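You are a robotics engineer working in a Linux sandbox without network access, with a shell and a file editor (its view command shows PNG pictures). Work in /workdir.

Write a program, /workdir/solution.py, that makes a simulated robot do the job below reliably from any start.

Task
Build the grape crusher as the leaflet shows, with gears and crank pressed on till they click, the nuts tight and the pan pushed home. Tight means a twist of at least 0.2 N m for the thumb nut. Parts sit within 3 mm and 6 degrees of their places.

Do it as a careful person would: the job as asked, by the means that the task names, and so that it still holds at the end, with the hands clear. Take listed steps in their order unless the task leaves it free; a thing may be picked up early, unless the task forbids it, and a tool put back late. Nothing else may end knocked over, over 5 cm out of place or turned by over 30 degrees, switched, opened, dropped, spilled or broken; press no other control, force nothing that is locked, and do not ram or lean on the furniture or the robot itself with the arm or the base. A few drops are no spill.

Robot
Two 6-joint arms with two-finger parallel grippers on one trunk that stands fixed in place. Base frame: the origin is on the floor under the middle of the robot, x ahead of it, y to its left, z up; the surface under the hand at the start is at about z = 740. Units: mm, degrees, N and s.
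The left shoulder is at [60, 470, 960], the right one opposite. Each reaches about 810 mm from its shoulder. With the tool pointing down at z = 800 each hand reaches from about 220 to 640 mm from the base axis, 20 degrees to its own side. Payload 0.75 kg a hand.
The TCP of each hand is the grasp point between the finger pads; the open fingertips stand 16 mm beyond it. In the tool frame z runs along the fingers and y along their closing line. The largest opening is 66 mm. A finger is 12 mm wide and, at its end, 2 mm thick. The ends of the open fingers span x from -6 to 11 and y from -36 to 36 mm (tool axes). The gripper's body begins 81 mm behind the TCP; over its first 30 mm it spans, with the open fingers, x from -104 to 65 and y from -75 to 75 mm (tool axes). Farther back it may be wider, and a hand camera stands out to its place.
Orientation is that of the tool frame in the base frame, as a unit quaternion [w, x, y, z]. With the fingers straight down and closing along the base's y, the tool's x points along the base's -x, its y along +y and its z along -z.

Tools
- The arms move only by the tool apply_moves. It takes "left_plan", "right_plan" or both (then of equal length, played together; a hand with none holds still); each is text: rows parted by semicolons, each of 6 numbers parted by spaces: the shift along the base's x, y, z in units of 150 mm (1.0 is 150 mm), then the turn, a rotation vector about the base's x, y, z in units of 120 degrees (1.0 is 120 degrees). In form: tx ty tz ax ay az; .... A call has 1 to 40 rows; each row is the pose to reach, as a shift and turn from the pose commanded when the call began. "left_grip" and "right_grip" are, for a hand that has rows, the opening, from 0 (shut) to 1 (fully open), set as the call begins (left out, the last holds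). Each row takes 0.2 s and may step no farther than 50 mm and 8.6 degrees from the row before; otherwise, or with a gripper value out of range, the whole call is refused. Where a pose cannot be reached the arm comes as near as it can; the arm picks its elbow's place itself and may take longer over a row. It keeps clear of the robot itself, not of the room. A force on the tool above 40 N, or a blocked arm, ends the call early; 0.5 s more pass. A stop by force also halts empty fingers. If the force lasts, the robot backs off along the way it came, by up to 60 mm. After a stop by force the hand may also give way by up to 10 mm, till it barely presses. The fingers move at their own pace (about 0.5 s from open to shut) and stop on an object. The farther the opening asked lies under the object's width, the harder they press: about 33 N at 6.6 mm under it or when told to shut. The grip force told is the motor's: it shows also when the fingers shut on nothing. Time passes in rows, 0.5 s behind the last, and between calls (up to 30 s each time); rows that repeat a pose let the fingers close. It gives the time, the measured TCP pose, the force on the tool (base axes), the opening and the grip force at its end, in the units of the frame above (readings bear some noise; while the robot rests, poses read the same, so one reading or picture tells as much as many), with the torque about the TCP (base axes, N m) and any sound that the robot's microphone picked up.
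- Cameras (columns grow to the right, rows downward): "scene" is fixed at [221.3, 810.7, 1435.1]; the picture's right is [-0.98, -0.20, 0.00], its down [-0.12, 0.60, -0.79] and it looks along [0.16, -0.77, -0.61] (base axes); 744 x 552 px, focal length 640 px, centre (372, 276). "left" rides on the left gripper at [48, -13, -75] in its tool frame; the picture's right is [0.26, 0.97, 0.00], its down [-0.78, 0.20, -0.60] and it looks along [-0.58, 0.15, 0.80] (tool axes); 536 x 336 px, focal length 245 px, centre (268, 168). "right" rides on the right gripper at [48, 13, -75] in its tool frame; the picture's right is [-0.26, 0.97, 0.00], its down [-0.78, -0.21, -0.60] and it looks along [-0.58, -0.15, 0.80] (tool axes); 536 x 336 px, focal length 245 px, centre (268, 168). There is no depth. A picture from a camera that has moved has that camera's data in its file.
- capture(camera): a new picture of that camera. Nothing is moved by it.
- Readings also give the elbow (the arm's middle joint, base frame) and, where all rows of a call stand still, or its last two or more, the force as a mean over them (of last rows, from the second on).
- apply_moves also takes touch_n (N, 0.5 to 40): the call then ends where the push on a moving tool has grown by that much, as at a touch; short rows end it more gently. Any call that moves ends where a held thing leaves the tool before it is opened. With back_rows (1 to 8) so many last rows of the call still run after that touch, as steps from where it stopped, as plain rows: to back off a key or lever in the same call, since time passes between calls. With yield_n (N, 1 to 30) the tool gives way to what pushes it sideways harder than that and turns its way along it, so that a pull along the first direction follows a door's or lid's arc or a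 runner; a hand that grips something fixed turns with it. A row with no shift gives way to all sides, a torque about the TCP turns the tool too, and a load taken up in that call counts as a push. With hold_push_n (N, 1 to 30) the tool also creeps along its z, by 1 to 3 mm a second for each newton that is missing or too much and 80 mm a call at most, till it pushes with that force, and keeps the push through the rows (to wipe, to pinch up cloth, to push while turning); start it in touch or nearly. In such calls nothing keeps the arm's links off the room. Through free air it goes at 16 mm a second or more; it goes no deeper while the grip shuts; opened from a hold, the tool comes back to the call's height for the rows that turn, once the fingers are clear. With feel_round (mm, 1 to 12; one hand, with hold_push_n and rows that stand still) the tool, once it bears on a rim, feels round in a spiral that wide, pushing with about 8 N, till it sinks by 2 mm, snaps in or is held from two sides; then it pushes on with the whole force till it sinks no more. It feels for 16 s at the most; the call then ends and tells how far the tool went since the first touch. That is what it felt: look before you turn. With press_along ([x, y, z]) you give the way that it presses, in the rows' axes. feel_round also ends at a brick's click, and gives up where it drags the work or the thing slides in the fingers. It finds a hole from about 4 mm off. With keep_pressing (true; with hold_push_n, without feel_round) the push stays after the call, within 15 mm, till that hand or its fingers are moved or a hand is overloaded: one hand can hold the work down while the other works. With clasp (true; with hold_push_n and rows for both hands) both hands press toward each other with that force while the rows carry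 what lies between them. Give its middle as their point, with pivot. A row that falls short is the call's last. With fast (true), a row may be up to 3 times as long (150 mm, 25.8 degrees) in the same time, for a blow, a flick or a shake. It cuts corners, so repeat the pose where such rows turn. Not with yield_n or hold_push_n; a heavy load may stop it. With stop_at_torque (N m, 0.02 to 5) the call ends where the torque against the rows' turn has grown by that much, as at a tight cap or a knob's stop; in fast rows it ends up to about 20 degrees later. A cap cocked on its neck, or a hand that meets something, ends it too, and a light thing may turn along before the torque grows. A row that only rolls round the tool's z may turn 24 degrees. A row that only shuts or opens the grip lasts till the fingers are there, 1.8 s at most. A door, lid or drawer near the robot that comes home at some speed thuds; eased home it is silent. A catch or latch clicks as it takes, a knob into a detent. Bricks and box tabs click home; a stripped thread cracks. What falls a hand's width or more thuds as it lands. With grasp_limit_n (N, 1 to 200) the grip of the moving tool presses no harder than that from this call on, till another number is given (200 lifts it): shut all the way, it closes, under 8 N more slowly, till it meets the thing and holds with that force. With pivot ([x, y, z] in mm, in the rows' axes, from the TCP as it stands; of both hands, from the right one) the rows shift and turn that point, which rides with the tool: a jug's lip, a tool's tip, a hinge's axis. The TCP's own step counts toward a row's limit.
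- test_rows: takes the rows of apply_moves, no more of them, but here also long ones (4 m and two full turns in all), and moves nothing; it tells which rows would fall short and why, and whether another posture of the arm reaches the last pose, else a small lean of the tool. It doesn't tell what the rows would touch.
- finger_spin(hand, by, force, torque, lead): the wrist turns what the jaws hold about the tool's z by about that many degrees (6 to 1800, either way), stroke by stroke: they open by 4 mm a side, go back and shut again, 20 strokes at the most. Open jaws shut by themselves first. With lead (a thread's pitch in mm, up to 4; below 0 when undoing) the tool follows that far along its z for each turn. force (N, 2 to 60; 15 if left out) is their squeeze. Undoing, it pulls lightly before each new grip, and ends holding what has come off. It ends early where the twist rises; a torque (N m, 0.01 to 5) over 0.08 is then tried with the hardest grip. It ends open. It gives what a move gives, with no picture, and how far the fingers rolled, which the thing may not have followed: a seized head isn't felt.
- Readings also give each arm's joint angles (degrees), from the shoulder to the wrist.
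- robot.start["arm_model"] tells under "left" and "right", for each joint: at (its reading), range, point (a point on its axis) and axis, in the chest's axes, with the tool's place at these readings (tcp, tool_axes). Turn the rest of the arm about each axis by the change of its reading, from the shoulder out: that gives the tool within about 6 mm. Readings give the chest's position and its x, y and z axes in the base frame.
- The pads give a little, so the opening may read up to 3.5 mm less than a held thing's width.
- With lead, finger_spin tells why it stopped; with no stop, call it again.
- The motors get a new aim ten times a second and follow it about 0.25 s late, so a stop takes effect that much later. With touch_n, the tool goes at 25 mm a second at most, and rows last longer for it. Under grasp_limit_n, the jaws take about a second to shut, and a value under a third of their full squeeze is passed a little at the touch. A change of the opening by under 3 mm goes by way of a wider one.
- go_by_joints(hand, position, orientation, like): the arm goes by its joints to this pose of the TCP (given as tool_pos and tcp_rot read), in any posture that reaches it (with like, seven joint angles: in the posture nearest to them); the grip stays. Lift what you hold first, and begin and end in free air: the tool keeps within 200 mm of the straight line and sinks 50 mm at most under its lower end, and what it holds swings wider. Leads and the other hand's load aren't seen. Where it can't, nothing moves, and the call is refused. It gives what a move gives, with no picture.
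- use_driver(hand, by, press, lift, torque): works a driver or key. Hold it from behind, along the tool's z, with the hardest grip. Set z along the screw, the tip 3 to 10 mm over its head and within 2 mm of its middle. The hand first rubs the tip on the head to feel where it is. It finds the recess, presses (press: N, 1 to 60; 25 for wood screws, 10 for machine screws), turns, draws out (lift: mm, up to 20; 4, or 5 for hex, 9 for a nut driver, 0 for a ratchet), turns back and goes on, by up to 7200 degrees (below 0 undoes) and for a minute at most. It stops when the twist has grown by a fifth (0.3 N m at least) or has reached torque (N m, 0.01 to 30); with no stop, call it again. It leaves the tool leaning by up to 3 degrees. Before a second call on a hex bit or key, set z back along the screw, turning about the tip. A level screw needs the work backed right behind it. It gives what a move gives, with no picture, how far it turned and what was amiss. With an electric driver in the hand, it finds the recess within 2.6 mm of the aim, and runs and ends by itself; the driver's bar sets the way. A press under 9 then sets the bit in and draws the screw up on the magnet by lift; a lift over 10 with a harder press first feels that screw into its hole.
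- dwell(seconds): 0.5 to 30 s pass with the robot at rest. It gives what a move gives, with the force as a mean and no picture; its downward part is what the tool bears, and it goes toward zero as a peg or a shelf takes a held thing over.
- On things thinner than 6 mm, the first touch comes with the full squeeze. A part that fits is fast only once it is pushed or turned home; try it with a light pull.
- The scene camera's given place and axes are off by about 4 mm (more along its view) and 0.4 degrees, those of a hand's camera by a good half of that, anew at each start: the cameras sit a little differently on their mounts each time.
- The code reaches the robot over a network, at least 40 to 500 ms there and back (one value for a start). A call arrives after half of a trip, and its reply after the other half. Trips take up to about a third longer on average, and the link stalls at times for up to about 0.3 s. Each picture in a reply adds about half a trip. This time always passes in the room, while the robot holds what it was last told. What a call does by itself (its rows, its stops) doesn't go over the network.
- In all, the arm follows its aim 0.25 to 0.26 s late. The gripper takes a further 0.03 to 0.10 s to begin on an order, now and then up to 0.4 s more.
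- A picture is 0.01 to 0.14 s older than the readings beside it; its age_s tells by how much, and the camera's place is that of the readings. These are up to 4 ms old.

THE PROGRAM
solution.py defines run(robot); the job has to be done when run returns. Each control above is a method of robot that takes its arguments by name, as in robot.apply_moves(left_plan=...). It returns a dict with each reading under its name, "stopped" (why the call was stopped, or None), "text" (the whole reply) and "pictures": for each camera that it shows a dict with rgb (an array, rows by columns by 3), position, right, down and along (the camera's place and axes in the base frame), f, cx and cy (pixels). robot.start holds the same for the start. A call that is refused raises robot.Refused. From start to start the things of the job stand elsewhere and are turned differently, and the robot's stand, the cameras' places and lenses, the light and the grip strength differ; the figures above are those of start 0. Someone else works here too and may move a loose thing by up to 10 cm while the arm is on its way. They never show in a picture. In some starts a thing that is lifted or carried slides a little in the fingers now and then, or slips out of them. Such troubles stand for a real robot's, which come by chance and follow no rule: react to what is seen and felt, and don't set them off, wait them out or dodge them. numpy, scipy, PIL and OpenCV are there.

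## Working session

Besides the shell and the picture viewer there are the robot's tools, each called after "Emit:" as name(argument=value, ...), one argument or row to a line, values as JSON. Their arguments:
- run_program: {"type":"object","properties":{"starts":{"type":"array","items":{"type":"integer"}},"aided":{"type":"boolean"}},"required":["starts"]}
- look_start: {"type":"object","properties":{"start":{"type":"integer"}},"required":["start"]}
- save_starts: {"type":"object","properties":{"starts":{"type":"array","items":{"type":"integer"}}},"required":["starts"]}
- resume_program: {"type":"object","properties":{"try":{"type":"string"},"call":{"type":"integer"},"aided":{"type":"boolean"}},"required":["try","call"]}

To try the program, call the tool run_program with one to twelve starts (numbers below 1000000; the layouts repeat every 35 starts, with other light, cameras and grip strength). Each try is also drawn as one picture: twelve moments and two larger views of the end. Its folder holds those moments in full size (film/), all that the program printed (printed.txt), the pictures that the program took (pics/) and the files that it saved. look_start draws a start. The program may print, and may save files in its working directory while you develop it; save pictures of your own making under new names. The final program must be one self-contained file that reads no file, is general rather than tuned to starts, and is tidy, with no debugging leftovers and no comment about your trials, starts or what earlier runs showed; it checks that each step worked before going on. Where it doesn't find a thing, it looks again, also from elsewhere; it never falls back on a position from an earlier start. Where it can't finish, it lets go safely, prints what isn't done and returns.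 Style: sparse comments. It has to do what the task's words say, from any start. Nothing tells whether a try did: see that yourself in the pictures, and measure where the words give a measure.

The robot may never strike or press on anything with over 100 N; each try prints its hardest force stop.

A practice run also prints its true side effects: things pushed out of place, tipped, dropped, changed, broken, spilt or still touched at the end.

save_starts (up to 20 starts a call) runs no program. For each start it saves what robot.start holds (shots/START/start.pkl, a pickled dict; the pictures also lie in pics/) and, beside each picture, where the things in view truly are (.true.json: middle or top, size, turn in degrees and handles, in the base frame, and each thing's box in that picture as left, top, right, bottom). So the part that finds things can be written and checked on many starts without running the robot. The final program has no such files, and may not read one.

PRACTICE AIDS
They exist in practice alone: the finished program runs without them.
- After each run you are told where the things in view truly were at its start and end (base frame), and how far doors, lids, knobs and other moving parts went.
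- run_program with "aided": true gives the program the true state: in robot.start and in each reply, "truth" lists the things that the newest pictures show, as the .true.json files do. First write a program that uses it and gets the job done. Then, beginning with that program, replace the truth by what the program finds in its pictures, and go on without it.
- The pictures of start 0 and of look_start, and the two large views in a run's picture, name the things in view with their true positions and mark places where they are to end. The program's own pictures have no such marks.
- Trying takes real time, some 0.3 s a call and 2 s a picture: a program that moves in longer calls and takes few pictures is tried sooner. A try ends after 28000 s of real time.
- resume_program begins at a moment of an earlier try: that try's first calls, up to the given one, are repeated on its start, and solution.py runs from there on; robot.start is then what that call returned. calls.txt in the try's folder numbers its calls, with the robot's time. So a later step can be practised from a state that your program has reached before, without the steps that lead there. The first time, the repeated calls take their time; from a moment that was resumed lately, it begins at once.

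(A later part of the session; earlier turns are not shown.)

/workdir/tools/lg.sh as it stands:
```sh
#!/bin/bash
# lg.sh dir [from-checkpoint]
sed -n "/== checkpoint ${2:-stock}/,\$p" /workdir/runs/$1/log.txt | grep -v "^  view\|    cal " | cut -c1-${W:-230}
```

```bash
cd /workdir && W=170 tools/lg.sh 047_start237 bar1 | head -60; cat src/k_hand.py
```

```text
== checkpoint bar1 call 371 t 794.80
  inspect ('bar',) [ 681.25 -174.33  755.26] -> bar [ 677.66 -175.01  755.04] [ 0.01 -0.2   0.98] 0.58 0.82 clue 1.00 
  best_plan bar loose [ 677.66 -175.01  755.04] 3.53 [('start:r/w14/l26/tw20', 'goal:r/w14/l29')] 
TROUBLE bar2 a bar has moved
  regain done t 805.90 
    frame now [530.13  -0.39 740.  ] -0.25 2
  inspect ('bar',) [ 677.66 -175.01  755.04] -> bar [ 677.66 -174.62  755.79] [ 0.02 -0.18  0.98] 0.65 0.84 clue 1.00 
  best_plan bar loose [ 677.66 -174.62  755.79] 3.43 [('start:r/w14/l24/tw19', 'goal:r/w14/l23')] 
TROUBLE bar2 a bar has moved
  regain done t 826.70 
    frame now [530.54  -0.83 740.  ] -0.26 2
  inspect ('bar',) [ 677.66 -174.62  755.79] -> bar [ 677.59 -174.59  756.08] [ 0.02 -0.18  0.98] 0.66 0.84 clue 1.00 
  best_plan bar loose [ 677.59 -174.59  756.08] 3.42 [('start:r/w14/l24/tw20', 'goal:r/w14/l23')] 
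TROUBLE bar2 a bar has moved
  regain done t 847.30 
    frame now [530.21  -0.28 740.  ] -0.17 2
  inspect ('bar',) [ 677.59 -174.59  756.08] -> bar [ 677.79 -174.29  756.21] [ 0.03 -0.18  0.98] 0.65 0.84 clue 1.00 
  best_plan bar loose [ 677.79 -174.29  756.21] 3.36 [('start:r/w14/l24/tw20', 'goal:r/w14/l23')] 
TROUBLE bar2 a bar has moved
  regain done t 867.60 
    frame now [530.48  -0.13 740.  ] -0.22 2
  inspect ('bar',) [ 677.79 -174.29  756.21] -> bar [ 677.37 -174.2   756.31] [ 0.01 -0.18  0.98] 0.65 0.83 clue 1.00 
  best_plan bar loose [ 677.37 -174.2   756.31] 3.52 [('start:r/w14/l27/tw20', 'goal:r/w14/l29')] 
TROUBLE bar2 a bar has moved
  regain done t 888.90 
    frame now [530.38  -0.23 740.  ] -0.15 2
  inspect ('bar',) [ 677.37 -174.2   756.31] -> bar [ 678.08 -174.57  755.63] [-0.01 -0.19  0.98] 0.62 0.81 clue 1.00 
  best_plan bar loose [ 678.08 -174.57  755.63] 3.68 [('start:r/w14/l26/tw21', 'goal:r/w14/l29')] 
TROUBLE bar2 a bar has moved
  regain done t 927.80 
    frame now [530.93   0.07 740.  ] -0.25 2
  inspect ('bar',) [ 678.08 -174.57  755.63] -> bar [ 677.77 -174.28  756.28] [ 0.02 -0.18  0.98] 0.65 0.84 clue 1.00 
  best_plan bar loose [ 677.77 -174.28  756.28] 3.45 [('start:r/w14/l24/tw19', 'goal:r/w14/l24')] 
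TROUBLE bar2 a bar has moved
  regain done t 948.40 
    frame now [530.37  -0.08 740.  ] -0.27 2
  inspect ('bar',) [ 677.77 -174.28  756.28] -> bar [ 677.87 -173.86  756.7 ] [ 0.02 -0.18  0.98] 0.64 0.83 clue 1.00 
  best_plan bar loose [ 677.87 -173.86  756.7 ] 3.46 [('start:r/w14/l24/tw19', 'goal:r/w14/l23')] 
TROUBLE bar2 a bar has moved
GAVE UP bar2
RSS 224 cpu 222.54


# ---------------------------------------------------------------- taking, carrying and leaving parts

POKES = np.array([leaning(a, tilt, roll) for tilt in range(0, 81, 10) for a in (range(-180, 180, 15) if tilt else (0,)) for roll in range(0, 360, 30)])
SLANTS = np.array([leaning(a, tilt, roll) for tilt in range(32, 69, 3) for a in range(-88, 89, 4) for roll in range(0, 360, 12)])


def pivoted(doubt, lever):
    """A pose covariance about a point, for a body whose origin lies at lever from it."""
    B = np.eye(6)
    B[3:, :3] = np.cross(np.eye(3), lever).T * math.pi / 180
    return B @ doubt @ B.T


class Handler(Planner):
    """Moves parts about, checking each grasp by the fingers' width and by sight."""

    def confirm(self, thing):
        """Makes sure of how a loose part lies; one that is not there is looked for."""
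        if not thing.sure and not thing.anchor:
            place = thing.T
            fit = self.inspect((thing.kind,), place, thing)
            if not fit:
                self.things.remove(thing)
                self.recover(place[:3, 3])
                raise Trouble('a %s was not where it had been seen' % thing.kind)
            thing.put_at(fit.T)
            thing.sure, thing.leeway = True, 0

    def forget(self, thing, where):
        self.things.remove(thing)
        self.lost_at = where[:3, 3]
        for arm in self.arms.values():
            arm.held = None if arm.held is thing else arm.held

    def lose(self, thing, where):
        self.forget(thing, where)
        raise Trouble('a %s has gone astray' % thing.kind)

    def refit(self, thing, view, doubt=1.5):
        """Corrects the pose of a part that a hand is over; False if it is not there."""
        fit = locate(view, thing.shape, thing.T, spread(doubt, doubt), self.around(thing))
        if fit.support > 0.5 and fit.strain < 25:
            thing.put_at(fit.T, thing.anchor)
            return True
        return False

    def widest(self, arm, T, width, others):
        for extra in (22, 16, 12, 9, 7):
            if all(self.room(arm.h, shifted(T, -T[:3, 2] * d), min(width + extra, 66), others) > 2.5 for d in (0, 12, 26)):
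                break
        return min(width + extra, 66)

    def take(self, thing, grasp):
        arm, G, twist = grasp.arm, inv(grasp.part) @ grasp.T, inv(thing.T) @ grasp.part
        self.travel(arm, shifted(grasp.T, -grasp.T[:3, 2] * STAND_OFF), self.widest(arm, grasp.T, grasp.width + grasp.spare - 7, self.around(thing)))
        thing.sure = False
        views = [self.snap(arm)]
        if not self.refit(thing, views[0]):
            while thing.anchor and not self.refit(thing, views[-1], 4):
                if len(views) > 2:
                    self.lose(thing, thing.T)
                views.append(self.look_at(put(thing.T, thing.shape.mid), NEAR[thing.kind], None, views, [thing]))
            raise Trouble('a %s has moved' % thing.kind)
        self.close_on(arm, thing, thing.T @ twist, G, grasp.width)
        start = arm.T
        stuck = not self.lift(arm) and norm(gap(arm.T, start)[3:]) < 8
        if stuck or not self.off_peg(arm, self.check_hold(arm, 0.6 + norm(grasp.station.twist) / 30)):
            self.let_go(arm, arm.T @ arm.hold, thing.anchor)
            raise Trouble('a %s did not come away' % thing.kind)

    def off_peg(self, arm, view):
        """Whether a gear or the crank has left its peg; it is drawn on if the board has come along."""
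        thing = arm.held
        board = next((t for t in self.things if t.kind == thing.anchor and t is not self.frame and thing.kind not in ROLLERS), None)
        for last in (False, False, True) if board else ():
            B, part, peg = board.T, arm.T @ arm.hold, ON_BOARDS[thing.kind][1][:3, 3]
            guesses = [shifted(about(put(B, peg), rot(Z, a)) @ B, -s * B[:3, 0]) for s in (8, 16, 24) for a in (-6, -3, 0, 3, 6)]
            fits = [Fit(board.shape, [view], T, spread([0.3, 0.3, 2], 3), (5, 4, 3, 2, 1.4, 1, 0.8), self.around(board) + [(thing.shape, part)])
                    for T in [B] + guesses]
            fit = max(fits, key=lambda f: f.support + 0.08 * (f is fits[0]))
            if fit.support > 0.6 and norm(put(fit.T, peg) - put(B, peg)) > 3:
                self.cal.loosen(board.kind, 15, 3)
                self.cal.add(view, board.kind, fit)
            out = (put(board.T, peg) - part[:3, 3]) @ B[:3, 0]
            say('    off peg', float(out), float(fit.support), put(fit.T, peg) - put(B, peg))
            if out > 22.5 or last:
                return out > 22.5
            arm.follow(arm.line(shifted(arm.T, (out - 28) * B[:3, 0] - 1.2 * Z)), 20)
            view = self.check_hold(arm)
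        return True

    def close_on(self, arm, thing, part, G, width):
        T = part @ G
        arm.inside = T[:3, 3] + thing.way
        stop = arm.follow(arm.line(shifted(T, -T[:3, 2] * 6))) or arm.shift(put(T, TIP), TIP, T[:3, 2])
        if stop or (T[:3, 3] - arm.T[:3, 3]) @ T[:3, 2] > 5.5:
            raise Trouble('the fingers met something beside a %s' % thing.kind)
        arm.settle(T, TIP, 0.7, T[:3, 2], 2)
        arm.grip(0)
        if not max(width - 4.5, 0.5) < arm.width < width + 2.5:
            raise Trouble('the fingers did not close on a %s as they should' % thing.kind)
        arm.hold = inv(arm.T) @ part
        arm.hold[1, 3] -= put(arm.hold, put(G, TIP))[1]
        arm.held, arm.span, arm.worn, thing.state = thing, width, False, 'held'

    def hand_over(self, thing, give, take):
        giver, taker, G = give.arm, take.arm, inv(give.part) @ take.T
        self.travel(giver, give.T)
        self.check_hold(giver)
        part = giver.T @ giver.hold
        self.route(taker, taker.joints(part @ G @ at(0, 0, -STAND_OFF)), take.width + 28)
        view, hand = self.snap(taker, False), self.hand_parts(giver.h, giver.T, giver.width)
        fit = locate(view, thing.shape, part, spread(1.2, 2.5), hand)
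        say('    pass', float(fit.support), int(fit.size), gap(fit.T, part))
        self.close_on(taker, thing, fit.T if fit.support > 0.5 and fit.strain < 25 else part, G, take.width)
        giver.grip(giver.span + 22)
        giver.held = taker.inside = None
        self.draw_back(giver)
        self.check_hold(taker, 0.8)

    def lift(self, arm):
        """Draws a held part out to where its hand is free again; False if it does not come."""
        T, arm.inside = within_reach(arm.h, pose(arm.T[:3, :3], arm.inside)), None
        return not arm.follow(arm.line(T)) and norm(T[:3, 3] - arm.T[:3, 3]) < 12

    def see_hold(self, arm, view, play=0.25):
        """Finds how a part lies between the fingers, if it still does. It counts as having slid only if that fits clearly better."""
        thing, tool, others = arm.held, arm.T, self.around()
        T, pad, R = tool @ arm.hold, put(tool, TIP - 4 * Z), tool[:3, :3]
        doubt, sigmas = pivoted(spread([2, 5, 2], [2.5, 0.4, 2.5], R), T[:3, 3] - pad), (5, 4, 3, 2, 1.4, 1, 0.8, 0.8)
        kept = Fit(thing.shape, [view], T, doubt * play ** 2, sigmas[2:], others, True)
        fits = [(kept.support + 0.04, kept)] + [(f.support, f) for f in [Fit(thing.shape, [view], T, doubt, sigmas, others, True)]]
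        if max(f.support for _, f in fits) < 0.7:
            steps = np.arange(-9, 9.1, 1.5)
            guesses = rank(thing.shape, [view], [about(pad, rot(R[:, 1], a)) @ T for a in range(-45, 46, 3)], lattice(steps, [0], steps) @ R.T, 3, others, True)
            fits += [(f.support - 0.05, f) for f in (Fit(thing.shape, [view], U, doubt, sigmas, others, True) for U in guesses[:4])]
        fit = max(fits, key=lambda f: f[0])[1]
        if arm.width < 0.5 or arm.width < 4 and (arm.span > 6 or fit.support < 0.42):
            return None
        if fit.support > 0.42:
            arm.hold = inv(tool) @ fit.T
        return fit

    def check_hold(self, arm, play=0.25):
        view = self.snap(arm)
        if not self.see_hold(arm, view, play):
            self.lose(arm.held, arm.T)
        return view

    def let_go(self, arm, T, anchor=None):
        """Opens the fingers and draws them back, leaving the part at T."""
        thing = arm.held
        arm.grip(self.widest(arm, arm.T, arm.span, self.around()))
        arm.held, thing.state = None, 'loose'
        thing.put_at(T, anchor)
        self.draw_back(arm)

    def draw_back(self, arm, way=None):
        way = -arm.T[:3, 2] * STAND_OFF if way is None else way
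        arm.inside = None
        arm.follow(arm.line(within_reach(arm.h, shifted(arm.T, way))), free=False)

    def set_down(self, thing, leave):
        arm = leave.arm
        self.travel(arm, shifted(leave.T, 25 * Z))
        self.check_hold(arm)
        T = leave.part @ inv(arm.hold)
        if norm(gap(T, leave.T)[:3]) > 6:
            return
        arm.inside = arm.T[:3, 3]
        if arm.follow(arm.line(shifted(T, 6 * Z))) or arm.shift(put(T, TIP) - 0.5 * Z, TIP, free=False):
            raise Trouble('a %s met something on its way down' % thing.kind)
        self.let_go(arm, self.laid(thing.shape, leave.part[:3, :3], put(arm.T @ arm.hold, thing.shape.mid)))
        thing.way, thing.sure = 25 * Z, self.refit(thing, self.snap(arm))

    def tumble(self, arm):
        """Leaves a part that is held askew on the table as it is, to settle by itself."""
        thing, stations = arm.held, []
        for R, spot in itertools.product(POKES[POKES[:, 2, 2] < -0.7][::7] @ arm.hold[:3, :3], self.free_spots(thing)[:4]):
            tilt = min(angle(R @ up, Z) for up, _ in SIDES_UP[thing.kind])
            stations.append(Station(shifted(self.laid(thing.shape, R, spot), 2 * Z), 25 * Z, tilt / 5))
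        legs, _ = self.plan(thing, stations)
        if not legs:
            raise Trouble('a %s cannot be set down' % thing.kind)
        self.set_down(thing, legs[0][1])
        thing.sure = False

    def fingertip(self, points, way, distance, thing, turns=POKES, stand_off=STAND_OFF):
        """The price, arm, tool pose and touching point of the best push with shut fingers that ends at one of some points."""
        others, options, best = self.around(thing), [], (np.inf,)
        tips = np.vstack([put(L, FINGER.solids[0][:4]) for L in jaws(0)])
        weights = np.exp(turns.transpose(0, 2, 1) @ way @ tips.T)
        touch = weights @ tips / weights.sum(1, keepdims=True)
        for arm, (k, point) in itertools.product(self.arms.values(), enumerate(points)):
            T = np.tile(np.eye(4), (len(turns), 1, 1))
            T[:, :3, :3], T[:, :3, 3] = turns, point - np.einsum('nij,nj->ni', turns, touch)
            cost = self.reach_costs(arm.h, T, -way * (distance + 12), stand_off) + (np.degrees(np.arccos(np.clip(turns[:, :, 2] @ way, -1, 1))) / 45) ** 2
            finger, body = HANDS[arm.h]
            corners = np.vstack([body.V] + [put(L, finger.dots[::40]) for L in jaws(0)])
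            for i in np.flatnonzero(np.isfinite(cost)):
                options.append((cost[i] + 0.2 * k + 0.3 * (np.abs(arm.q - PARKED).max() < 8), arm, T[i], touch[i], corners))
        for cost, arm, T, tip, corners in sorted(options, key=lambda o: o[0]):
            if cost < best[0] and FRAME.depth(put(inv(self.frame.T) @ T, corners)).min() > 0.5:
                before, room = shifted(T, -way * (distance + 4)), self.room(arm.h, T, 0, others)
                if room > 0.5:
                    room = min(room, self.room(arm.h, before, 0, others), self.room(arm.h, before, 0, [(thing.shape, thing.T)]) + 3)
                best = min(best, (cost + 4 * (1 - room / 8) ** 2 if room > 0.5 else np.inf, arm, T, tip), key=lambda b: b[0])
        return best

    def grasp_price(self, thing):
        return self.plan(thing, self.starts(thing, True), (), True)[1]

    def openness(self, P):
        """How good a place is for the hands: away from the frame and near a shoulder."""
        return 1.5 * min(FRAME.depth(put(inv(self.frame.T), P + 50 * Z)[None])[0], 100) - min(norm(P - shoulder(h)) for h in SIDE)

    def can_slide(self, thing, by):
        free = all(self.gap_to(thing.shape, shifted(thing.T, 4 * Z + by * share), self.around(thing), 2) > 0 for share in (0.3, 0.6, 1))
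        return free and thing.T[0, 3] + by[0] > self.frame.T[0, 3] + EDGE + 45

    def scrape(self, thing, arm, start, end, tip, way, force=0 * Z):
        """Brings a fingertip from one pose along a way to a part, and moves the part by going on to another pose."""
        self.travel(arm, within_reach(arm.h, shifted(start, 20 * Z) if way[2] else start @ at(0, 0, -25)), 0)
        before = thing.T
        self.refit(thing, self.snap(arm))
        start, end = (shifted(T, (thing.T - before)[:3, 3]) for T in (start, end))
        touch, arm.inside, thing.sure = shifted(start, 6 * way), arm.T[:3, 3], False
        arm.follow(arm.line(start))
        arm.settle(start, tip, 1.2, way, 3)
        by = put(end, tip) - put(touch, tip)
        thing.put_at(shifted(thing.T, 0.6 * by))
        thing.leeway = 0.5 * norm(by)
        arm.follow(arm.line(touch, 5) + arm.line(end, 5, touch), 10, force, free=False)
        say('    scraped', gap(arm.T, end), arm.force, (thing.T - before)[:3, 3] - 0.6 * by)
        self.draw_back(arm, 25 * Z if way[2] else -way * 8 - arm.T[:3, 2] * 30)

    def nudge(self, thing):
        """Pushes a part that no grasp reaches to where one does, if a finger gets behind it."""
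        T, options, best = thing.T, [], (np.inf,)
        middle = put(T, thing.shape.mid)
        P = put(T, thing.shape.dots) - middle
        for way, distance in [(w, d) for w in ring(2, 0, 1, 16) for d in (25, 50) if self.can_slide(thing, w * d)]:
            thing.put_at(shifted(T, way * distance))
            options.append((self.grasp_price(thing) - self.openness(middle + way * distance) / 20, way, distance))
        thing.put_at(T)
        for price, way, distance in sorted(options, key=lambda o: o[0]):
            if price < best[0]:
                touch = middle + way * ((P @ way)[np.abs(P @ np.cross(way, Z)) < 5].min() + distance)
                cost, *push = self.fingertip([touch, touch + 3 * Z], way, distance, thing)
                best = min(best, (price + cost / 3, way, distance, *push), key=lambda b: b[0])
        if np.isfinite(best[0]):
            _, way, distance, arm, T, tip = best
            say('    nudge', way, distance, arm.h, T[:3, 2])
            self.scrape(thing, arm, shifted(T, -way * (distance + 6)), T, tip, way)
        return np.isfinite(best[0])

    def drag(self, thing):
        """Draws a part toward the open by a fingertip that bears on its top, where it is least likely to tip the part."""
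        P, sides, options = put(thing.T, thing.shape.dots), ring(2, 0, 1, 16), []
        top = np.r_[put(thing.T, thing.shape.mid)[:2], P[:, 2].max()]
        for point in [top] + [top + d * r for r in (4.5, 8, 11.5) for d in sides[::2]]:
            rim = ((P - point) @ sides.T).max(0)
            price, *press = self.fingertip([point], -Z, 3, thing, SLANTS, 0) if rim.min() > 1.5 else (np.inf,)
            for way, distance in itertools.product(sides[sides @ (shoulder(press[0].h) - top) > 0], (15, 45)) if press else ():
                footing = (rim - 0.5 * np.ptp(P[:, 2]) * sides @ way).min()
                options.append((price / 2 - min(footing, 2) - self.openness(top + way * distance) / 10, way * distance, *press))
        for (price, by, arm, T, tip), upright in itertools.product(sorted(options, key=lambda o: o[0]), (0, 6, 12)):
            path = [shifted(about(put(T, tip), rot(unit(np.cross(Z, T[:3, 2])), upright * share)) @ T, by * share) for share in (0.3, 0.6, 1)]
            if self.can_slide(thing, by) and all(strain(self.cal.roughly(arm.h, U)) < 20 and self.room(arm.h, U, 0, self.around(thing)) > 0.5 for U in path):
                say('    drag', by, upright, arm.h, T[:3, 2], path[-1][:3, 2], 'at', put(T, tip) - top, float(price), float(self.room(arm.h, T, 0, self.around(thing))), arm.joints(T), arm.joints(path[-1]))
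                return self.scrape(thing, arm, shifted(T, 6 * Z), path[-1], tip, -Z, -4 * Z)
        raise Trouble('no hand reaches a %s' % thing.kind)

    def fetch(self, thing, goals, avoid=()):
        """Gets a part into a hand that can leave it at one of the goals, and returns how."""
        for _ in range(12):
            if thing.state != 'held':
                self.confirm(thing)
            legs, _ = self.best_plan(thing, goals, avoid)
            if not legs:
                if thing.state == 'held':
                    self.tumble(next(a for a in self.arms.values() if a.held is thing))
                elif thing.anchor or np.isfinite(self.grasp_price(thing)):
                    raise Trouble('no grasp gets a %s to its place' % thing.kind)
                elif not self.nudge(thing):
                    self.drag(thing)
                continue
            take, leave = legs[0]
            if thing.state != 'held':
                self.take(thing, take)
            elif len(legs) == 1:
                return leave
            elif leave.station.role == 'air':
                self.hand_over(thing, leave, legs[1][0])
            else:
                self.set_down(thing, leave)
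        raise Trouble('a %s does not get into a fit grasp' % thing.kind)

    def put_aside(self, thing, avoid=()):
        for _ in range(3):
            self.set_down(thing, self.fetch(thing, [s for s in self.stopovers(thing, avoid) if s.role == 'table'], avoid))
            if thing.state != 'held':
                return
        raise Trouble('a %s cannot be set down' % thing.kind)

    def regain(self):
        """After a trouble, gets the hands into free air and finds what has gone astray."""
        for arm in self.arms.values():
            if arm.bound is not None and (arm.inside is not None or norm(gap(arm.T, arm.bound)[3:]) > 15):
                self.shunned.append((arm.h, arm.bound))
            arm.bound = None
            if arm.held and not self.see_hold(arm, self.snap(arm)):
                self.forget(arm.held, arm.T)
            if arm.inside is not None and arm.held:
                self.lift(arm)
            elif arm.inside is not None:
                arm.grip(min(max(arm.opening, arm.width + 8), 66))
                self.draw_back(arm)
        if self.stocked:
            self.shaken = True
            self.recover(self.lost_at)
```

```bash
cd /workdir && cat src/f_arm.py | sed -n 1,260p
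```

```text
# ---------------------------------------------------------------- moving an arm

class Link:
    """The robot's controls and its latest readings."""

    def __init__(self, robot):
        self.robot, self.last, self.arms, self.clicks = robot, robot.start, {}, 0

    def call(self, name, **options):
        reply = getattr(self.robot, name)(**options)
        self.clicks += sum('click' in line or 'snap' in line for line in reply['text'].splitlines() if line.startswith('heard'))
        if 'left_tool_pos' in reply:
            self.last = reply
            for arm in self.arms.values():
                arm.read()
        return reply


class Arm:
    """One arm. Each joint rests within a band of friction round its command; the bands are learnt as it moves."""

    def __init__(self, link, h, cal):
        self.link, self.h, self.cal = link, h, cal
        self.held, self.inside, self.bound, self.worn = None, None, None, False
        self.read()
        self.aim, self.opening = self.q.copy(), 66.0
        self.lags = np.c_[np.zeros(6), [0, 1.8, 0.9, 0.2, 0.3, 0], np.ones(6)]
        self.vague = np.tile(np.diag([0.15, 0.4, 0.15]) ** 2, (6, 1, 1))
        self.dice = np.random.default_rng(0)

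    def read(self):
        r, h = self.link.last, self.h
        w, x, y, z = r[h + '_tcp_rot']
        T = pose(Rotation.from_quat([x, y, z, w]).as_matrix(), r[h + '_tool_pos'])
        q = np.delete(np.array(r[h + '_joint angles'], float), 2)
        weight = np.repeat([1 / 0.04, 1 / 0.12], 3)
        J = jacobian(h, q) * weight[:, None]
        self.q = q + np.linalg.solve(J.T @ J + np.eye(6) / 0.08 ** 2, J.T @ (gap(T, fk(h, q)) * weight))
        self.torque, self.width = np.array(r[h + '_wrist_torque']), r[h + '_gripper_width']

    @property
    def T(self):
        return self.cal.tool(self.h, self.q)

    def joints(self, T):
        return self.cal.joints(self.h, T)

    def terms(self, q, way):
        lever = leverage(self.h, q)
        band = [0.35, 0.1, 0.15, 0.13, 0.13, 0.2] + np.abs(lever) * [0, 1, 0.4, 0, 0, 0]
        return np.c_[np.ones(6), lever, -band * way]

    def band(self, q):
        """The middle and the half width of the band, as reading minus command."""
        parts = self.terms(q, -1) * self.lags
        return parts[:, 0] + parts[:, 1], np.maximum(parts[:, 2], 0.02)

    def unsure(self, by):
        self.vague[:, 0, 0] = np.minimum(self.vague[:, 0, 0] + np.square(by), np.maximum(self.vague[:, 0, 0], max(np.max(by), 0.2) ** 2))

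    def set_posture(self, q):
        """Goes to these joint commands, whatever the command is now; or a little higher, if that is refused."""
        for up in (0, 15, 40, 90):
            T = within_reach(self.h, shifted(fk(self.h, q), up * Z)) if up else fk(self.h, q)
            x, y, z, w = Rotation.from_matrix(T[:3, :3]).as_quat().tolist()
            try:
                self.link.call('go_by_joints', hand=self.h, position=T[:3, 3].tolist(), orientation=[w, x, y, z], like=np.insert(q, 2, 0).tolist())
            except self.link.robot.Refused:
                continue
            self.aim = ik(self.h, T) if up else q.copy()
            return
        self.aim = self.q.copy()

    def send(self, aims, grip=None, free=True, **options):
        """Plays joint commands as rows; returns why it stopped early, or None."""
        before = self.q
        if grip is not None:
            options[self.h + '_grip'], self.opening = float(np.clip(grip / 66, 0, 1)), grip
        rest = list(aims)
        while rest:
            start = fk(self.h, self.aim)
            rows = np.array(list(itertools.takewhile(lambda d: norm(d[:3]) < 160, (gap(fk(self.h, q), start) for q in rest[:40]))))
            options[self.h + '_plan'] = '; '.join(' '.join('%.6f' % v for v in np.r_[d[3:] / 150, d[:3] / 120]) for d in rows)
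            reply = self.link.call('apply_moves', **options)
            self.aim, rest = rest[len(rows) - 1].copy(), rest[len(rows):]
            self.unsure(0.04 + 0.001 * min(norm(rows[-1, 3:]), 100) + (norm(rows[-1, :3]) > 1e-4) * np.array([0.05, 0.08, 0.15, 0.2, 0.2, 0.2]))
            if reply['stopped']:
                self.aim = self.q.copy()
                self.unsure(0.8)
                return reply['stopped']
            if 'out of reach' in reply['text']:
                self.set_posture(self.q)
                return 'out of reach'
        if free:
            self.learn(before, aims)
        return None

    def learn(self, before, aims):
        """Corrects the bands by where the joints came to rest."""
        middle, half = self.band(self.q)
        q, way, last = before, np.zeros(6), aims[-1]
        for aim in aims:
            new = np.clip(q, aim + middle - half, aim + middle + half)
            dragged = np.abs(new - q) > 0.01
            q, way, last = new, np.where(dragged, np.sign(new - q), way), np.where(dragged, aim, last)
        went = self.q - before
        moving = np.abs(went) > 0.11
        way = np.where((way == 0) & moving, np.sign(went), way)
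        for j, f in enumerate(self.terms(self.q, way)):
            surprise = self.q[j] - last[j] - f @ self.lags[j]
            if way[j] and (moving[j] or surprise * way[j] < 0):
                gain = self.vague[j] @ f / (f @ self.vague[j] @ f + 0.1 ** 2)
                self.lags[j] += gain * surprise
                self.vague[j] -= np.outer(gain, f @ self.vague[j])

    def rows(self, marks, step):
        """Cuts a path through joint commands into rows of at most step mm."""
        out, last = [], self.aim
        for q in marks:
            size = np.abs(q - last).max()
            probe = [fk(self.h, last + (q - last) * t) for t in np.linspace(0, 1, 2 + int(size / 15))]
            gaps = np.array([gap(a, b) for a, b in zip(probe[1:], probe)]) * (len(probe) - 1)
            turn, shift = np.linalg.norm(gaps.reshape(-1, 2, 3), axis=2).max(0)
            n = max(1, math.ceil(max(shift / step, turn / 8, size / 14)))
            out += [last + (q - last) * (i + 1) / n for i in range(n)]
            last = q
        return out

    def follow(self, path, step=45.0, force=0 * Z, first=(), **options):
        """Moves the joints through the path, each command leading its joint across the band and by a force to push with."""
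        last, marks = self.q, list(first)
        for n, q in enumerate(path):
            way, size = np.clip((q - last) / 0.05, -1, 1), np.abs(q - last).max()
            shares = ([0.4 / size] if n == 0 and size > 1 else []) + [1 - d / size for d in (2.5, 0.6) if n == len(path) - 1 and size > 2 * d]
            for share in shares + [1]:
                via = last + (q - last) * share
                middle, half = self.band(via)
                marks.append(via - middle + half * way + self.lead(via, force))
            last = q
        return self.send(self.rows(marks, step), **options)

    def line(self, T, pace=10.0, start=None):
        """The joints along the straight way to T."""
        start = self.T if start is None else start
        d = gap(T, start)
        n = max(1, math.ceil(max(norm(d[3:]) / pace, norm(d[:3]) / (pace / 2))))
        path = [self.joints(moved(start, d * i / n)) for i in range(n + 1)]
        if np.abs(np.diff(path, axis=0)).max() > 60:
            raise Trouble('the wrist would have to flip')
        return path[1:]

    def shift(self, to, point=(0, 0, 0), along=Z, pace=3.0, start=None, **options):
        """Brings a point of the tool straight to a place by rows without a turn, which the arm follows best.

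        Each row is the one that misses least over draws of the bands; a miss along one way counts less."""
        q = self.q if start is None else start
        first = self.cal.tool(self.h, q)
        origin, command, aim, aims = put(first, point), fk(self.h, self.aim), self.aim, []
        draws = self.lags + np.einsum('jab,njb->nja', np.linalg.cholesky(self.vague), self.dice.normal(size=(16, 6, 3)))
        low, high = ((self.terms(q, way) * draws).sum(2) for way in (1, -1))
        low, high, Q = np.minimum(low, q - aim + 0.03), np.maximum(high, q - aim - 0.03), np.tile(q, (16, 1))
        W = np.diag([0.3] * 3 + [1.0] * 3)
        W[3:, 3:] -= 0.65 * np.outer(along, along)
        n = max(1, math.ceil(norm(to - origin) / pace))
        for i in range(n):
            T, J, K = self.cal.tool(self.h, q), jacobian(self.h, q), np.linalg.inv(jacobian(self.h, aim))[:, 3:]
            J[3:] += np.cross(J[:3].T, T[:3, :3] @ point).T * math.pi / 180
            need = np.r_[gap(first, T)[:3], origin + (to - origin) * (i + 1) / n - put(T, point)]
            best = need[3:]
            for size in (9, 4, 1.5, 0.6, 0.2):
                U = best + self.dice.normal(size=(300, 3)) * size * (np.arange(300) > 0)[:, None]
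                A = (aim + U @ K.T)[:, None]
                miss = ((np.clip(Q, A + low, A + high) - q) @ J.T - need) @ W
                best = U[((miss ** 2).sum(2).mean(1) + 0.0005 * ((U - need[3:]) ** 2).sum(1)).argmin()]
            m = max(1, math.ceil(norm(best) / (pace + 2)))
            aims += [ik(self.h, shifted(command, best * (k + 1) / m)) for k in range(m)]
            command, aim = shifted(command, best), aims[-1]
            if not np.isfinite(aim).all():
                raise Trouble('a pose is out of reach')
            Q = np.clip(Q, aim + low, aim + high)
            q = Q.mean(0)
        return self.send(aims, **options)

    def settle(self, T, point, within, along, tries, askew=1.3):
        """Corrects in small steps till a point of the tool is where the pose T has it, less exactly along one way."""
        for n in range(tries):
            miss, turned = put(T, point) - put(self.T, point), n == 0 and norm(gap(T, self.T)[:3]) > askew
            if norm(miss - 0.7 * along * (miss @ along)) < within and not turned:
                return
            if self.follow([self.joints(T)]) if turned else self.shift(put(T, point), point, along):
                return

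    def slide(self, T, point, way, within=0.7, reach=8.0):
        """Moves along a way to a pose, most gently at first, till the tool is there or is held up; returns what is left."""
        def left():
            return (put(T, point) - put(self.T, point)) @ way

        start = left()
        for _ in range(2):
            if left() > max(start - 4, within):
                self.shift(put(T, point) - way * max(start - 6, 0), point, way, free=False)
        if left() > start - 4:
            return left()
        before = np.inf
        while within < left() < before - 1.2:
            before = left()
            if self.follow(self.line(shifted(T, way * min(reach - before, 2.5))), 10, free=False):
                break
        return left()

    def rub(self, T, fast, slow, force):
        """Bears on with a force while the tool swings quickly along one offset from a pose and slowly along another."""
        path = [self.joints(shifted(T, fast * math.sin(4 * t) + slow * math.sin(t))) for t in np.linspace(0, 2 * math.pi, 33)[1:]]
        self.follow(path, 12, force, free=False)

    def lead(self, q, force, point=TIP):
        """How far the commands must be ahead of the joints for a point of the tool to push with a force."""
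        T, axes, points = chain(self.h, q)
        return np.cross(axes, put(T, point) - points) @ force / 1000 / STIFFNESS

    def push(self, force, point, way, rest=3, **options):
        """Leans with a force on what a point of the tool touches, ready to follow it along a way."""
        middle, half = self.band(self.q)
        rate = np.linalg.solve(jacobian(self.h, self.q), np.r_[0, 0, 0, way])
        aim = self.q - middle + half * np.clip(rate / 0.02, -1, 1) + self.lead(self.q, force, point)
        return self.send(self.rows([aim], 10) + [aim] * rest, free=False, **options)

    def relax(self, grip=None):
        return self.send(self.rows([self.q - self.band(self.q)[0]], 20), grip, free=False)

    def grip(self, width, rows=1, **options):
        return self.send([self.aim] * rows, grip=width, free=False, **options)
```

```bash
cd /workdir && for d in runs/047_* runs/045_*; do echo -n "${d#runs/}: "; grep -E "^    (slide|push|poke (left|right))|checkpoint (yellow|red|crank|bar2|nut4)|TROUBLE (red|yellow|crank)" $d/log.txt | sed -n '/checkpoint bar2/,$p' | awk '/checkpoint/{printf "|%s ", $3; next} /slide/{printf "s%s:%s ", $2, $3; next} /push/{printf "p%s ", $NF; next} /poke/{printf "poke "; next} {printf "TR "}'; echo; done; grep -n "  view" runs/047_start237/log.txt | tail -6
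```

```text
047_start140: |bar2 s0:0.77 p1 |yellow s0:9.06 s7:9.45 s-7:10.03 s13:9.09 s-13:9.75 s4:-0.44 p1 |red |nut4 s0:1.40 p1 |crank 
047_start141: |bar2 s0:0.29 p1 |yellow s0:1.09 p1 |red |nut4 s0:1.05 |crank 
047_start142: |bar2 s0:1.38 p1 |yellow s0:17.09 s7:17.11 s-7:18.32 s13:15.36 s-13:16.61 s4:8.88 s-4:10.84 p0 p0 p0 p0 TR TR TR TR TR TR TR TR 
047_start144: |bar2 s0:1.90 p1 |yellow s0:-0.36 p1 |red |nut4 s0:1.69 p1 |crank 
047_start146: |bar2 s0:0.39 p1 |yellow s0:-0.36 p1 |red |nut4 s0:9.71 s7:9.51 s-7:9.79 s13:9.51 s-13:12.77 s4:12.72 s-4:15.45 p0 p0 p0 p0 TR s0:6.53 s7:5.27 s-7:4.27 p1 |crank 
047_start149: |bar2 s0:1.49 poke poke |yellow s0:8.87 s7:9.28 s-7:10.99 s13:-0.07 poke |red |nut4 s0:1.60 p1 |crank 
047_start151: |bar2 s0:0.79 p1 |yellow s0:1.17 p1 |red |nut4 s0:0.94 |crank 
047_start154: |bar2 s0:0.11 p1 |yellow s0:19.81 s7:19.21 s-7:0.24 p1 |red |nut4 s0:1.74 p1 |crank 
047_start160: |bar2 s0:2.62 p0 p1 |yellow s0:1.34 p1 |red |nut4 s0:12.21 s7:14.90 s-7:16.87 s13:-2.63 p0 p0 p0 p0 TR TR poke poke TR TR poke poke TR poke poke TR TR poke poke TR 
047_start174: |bar2 s0:3.24 p1 |yellow s0:18.29 s7:-0.02 p1 |red |nut4 s0:1.49 p1 |crank 
047_start188: |bar2 s0:1.29 p1 |yellow s0:20.76 s7:0.15 p1 |red |nut4 s0:1.18 p1 |crank 
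047_start237: 
045_start105: |bar2 TR TR s0:0.95 p1 |yellow s0:-0.95 p1 |red 
045_start106: |bar2 s0:-0.17 p1 |yellow s0:-0.95 p1 |red 
045_start107: |bar2 s0:-0.13 p1 |yellow s0:0.49 p1 |red 
045_start109: |bar2 s0:0.75 p1 |yellow s0:19.79 s7:17.55 s-7:19.17 s13:17.14 s-13:19.13 s4:-0.64 p1 |red 
045_start110: |bar2 TR TR s0:3.68 p0 p1 |yellow s0:18.46 s7:-0.04 p1 |red |nut4 s0:0.78 |crank 
045_start112: |bar2 s0:0.59 p0 p0 p0 p0 p0 p0 TR s0:1.16 p0 p0 p0 p0 p0 p0 TR s0:0.35 p0 p0 p0 p0 p0 p0 TR s0:3.05 p0 p1 |yellow s0:-0.65 p1 |red |nut4 s0:2.50 p1 |crank 
045_start114: |bar2 s0:1.47 p1 |yellow s0:-0.54 p1 |red 
045_start116: |bar2 s0:-0.18 p1 |yellow s0:20.58 s7:21.06 s-7:22.78 s13:24.30 s-13:25.90 s4:-0.51 p1 |red 
045_start119: |bar2 s0:1.07 p0 p0 p0 p0 p0 p0 TR s0:1.29 p0 p0 p0 p0 p0 p0 TR s0:1.92 p0 p0 p0 p0 p0 p0 TR s0:2.26 p0 p0 p0 p0 p0 p0 TR s0:0.43 p0 p0 p0 p0 p0 p0 TR s0:0.85 p0 p0 p0 p0 p0 p0 TR s0:0.27 p0 p0 p0 p0 p0 p0 TR s0:1.28 p0 p0 p0 p0 p0 p0 TR 
045_start122: |bar2 s0:1.01 p1 |yellow s0:18.37 s7:-0.18 p1 |red |nut4 s0:8.16 s7:1.40 p1 |crank 
045_start133: |bar2 s0:1.49 p1 |yellow TR s0:-0.09 p1 |red |nut4 s0:1.34 |crank 
045_start137: |bar2 s0:1.44 p1 |yellow s0:0.30 p1 |red |nut4 s0:8.57 s7:0.72 |crank 
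451:  view 144 right t 948.40 call 440
455:  view 145 right t 953.80 call 442
459:  view 146 right t 957.30 call 444
464:  view 147 right t 960.90 call 446
466:  view 148 right t 963.90 call 448
470:  view 149 right t 969.10 call 450
```

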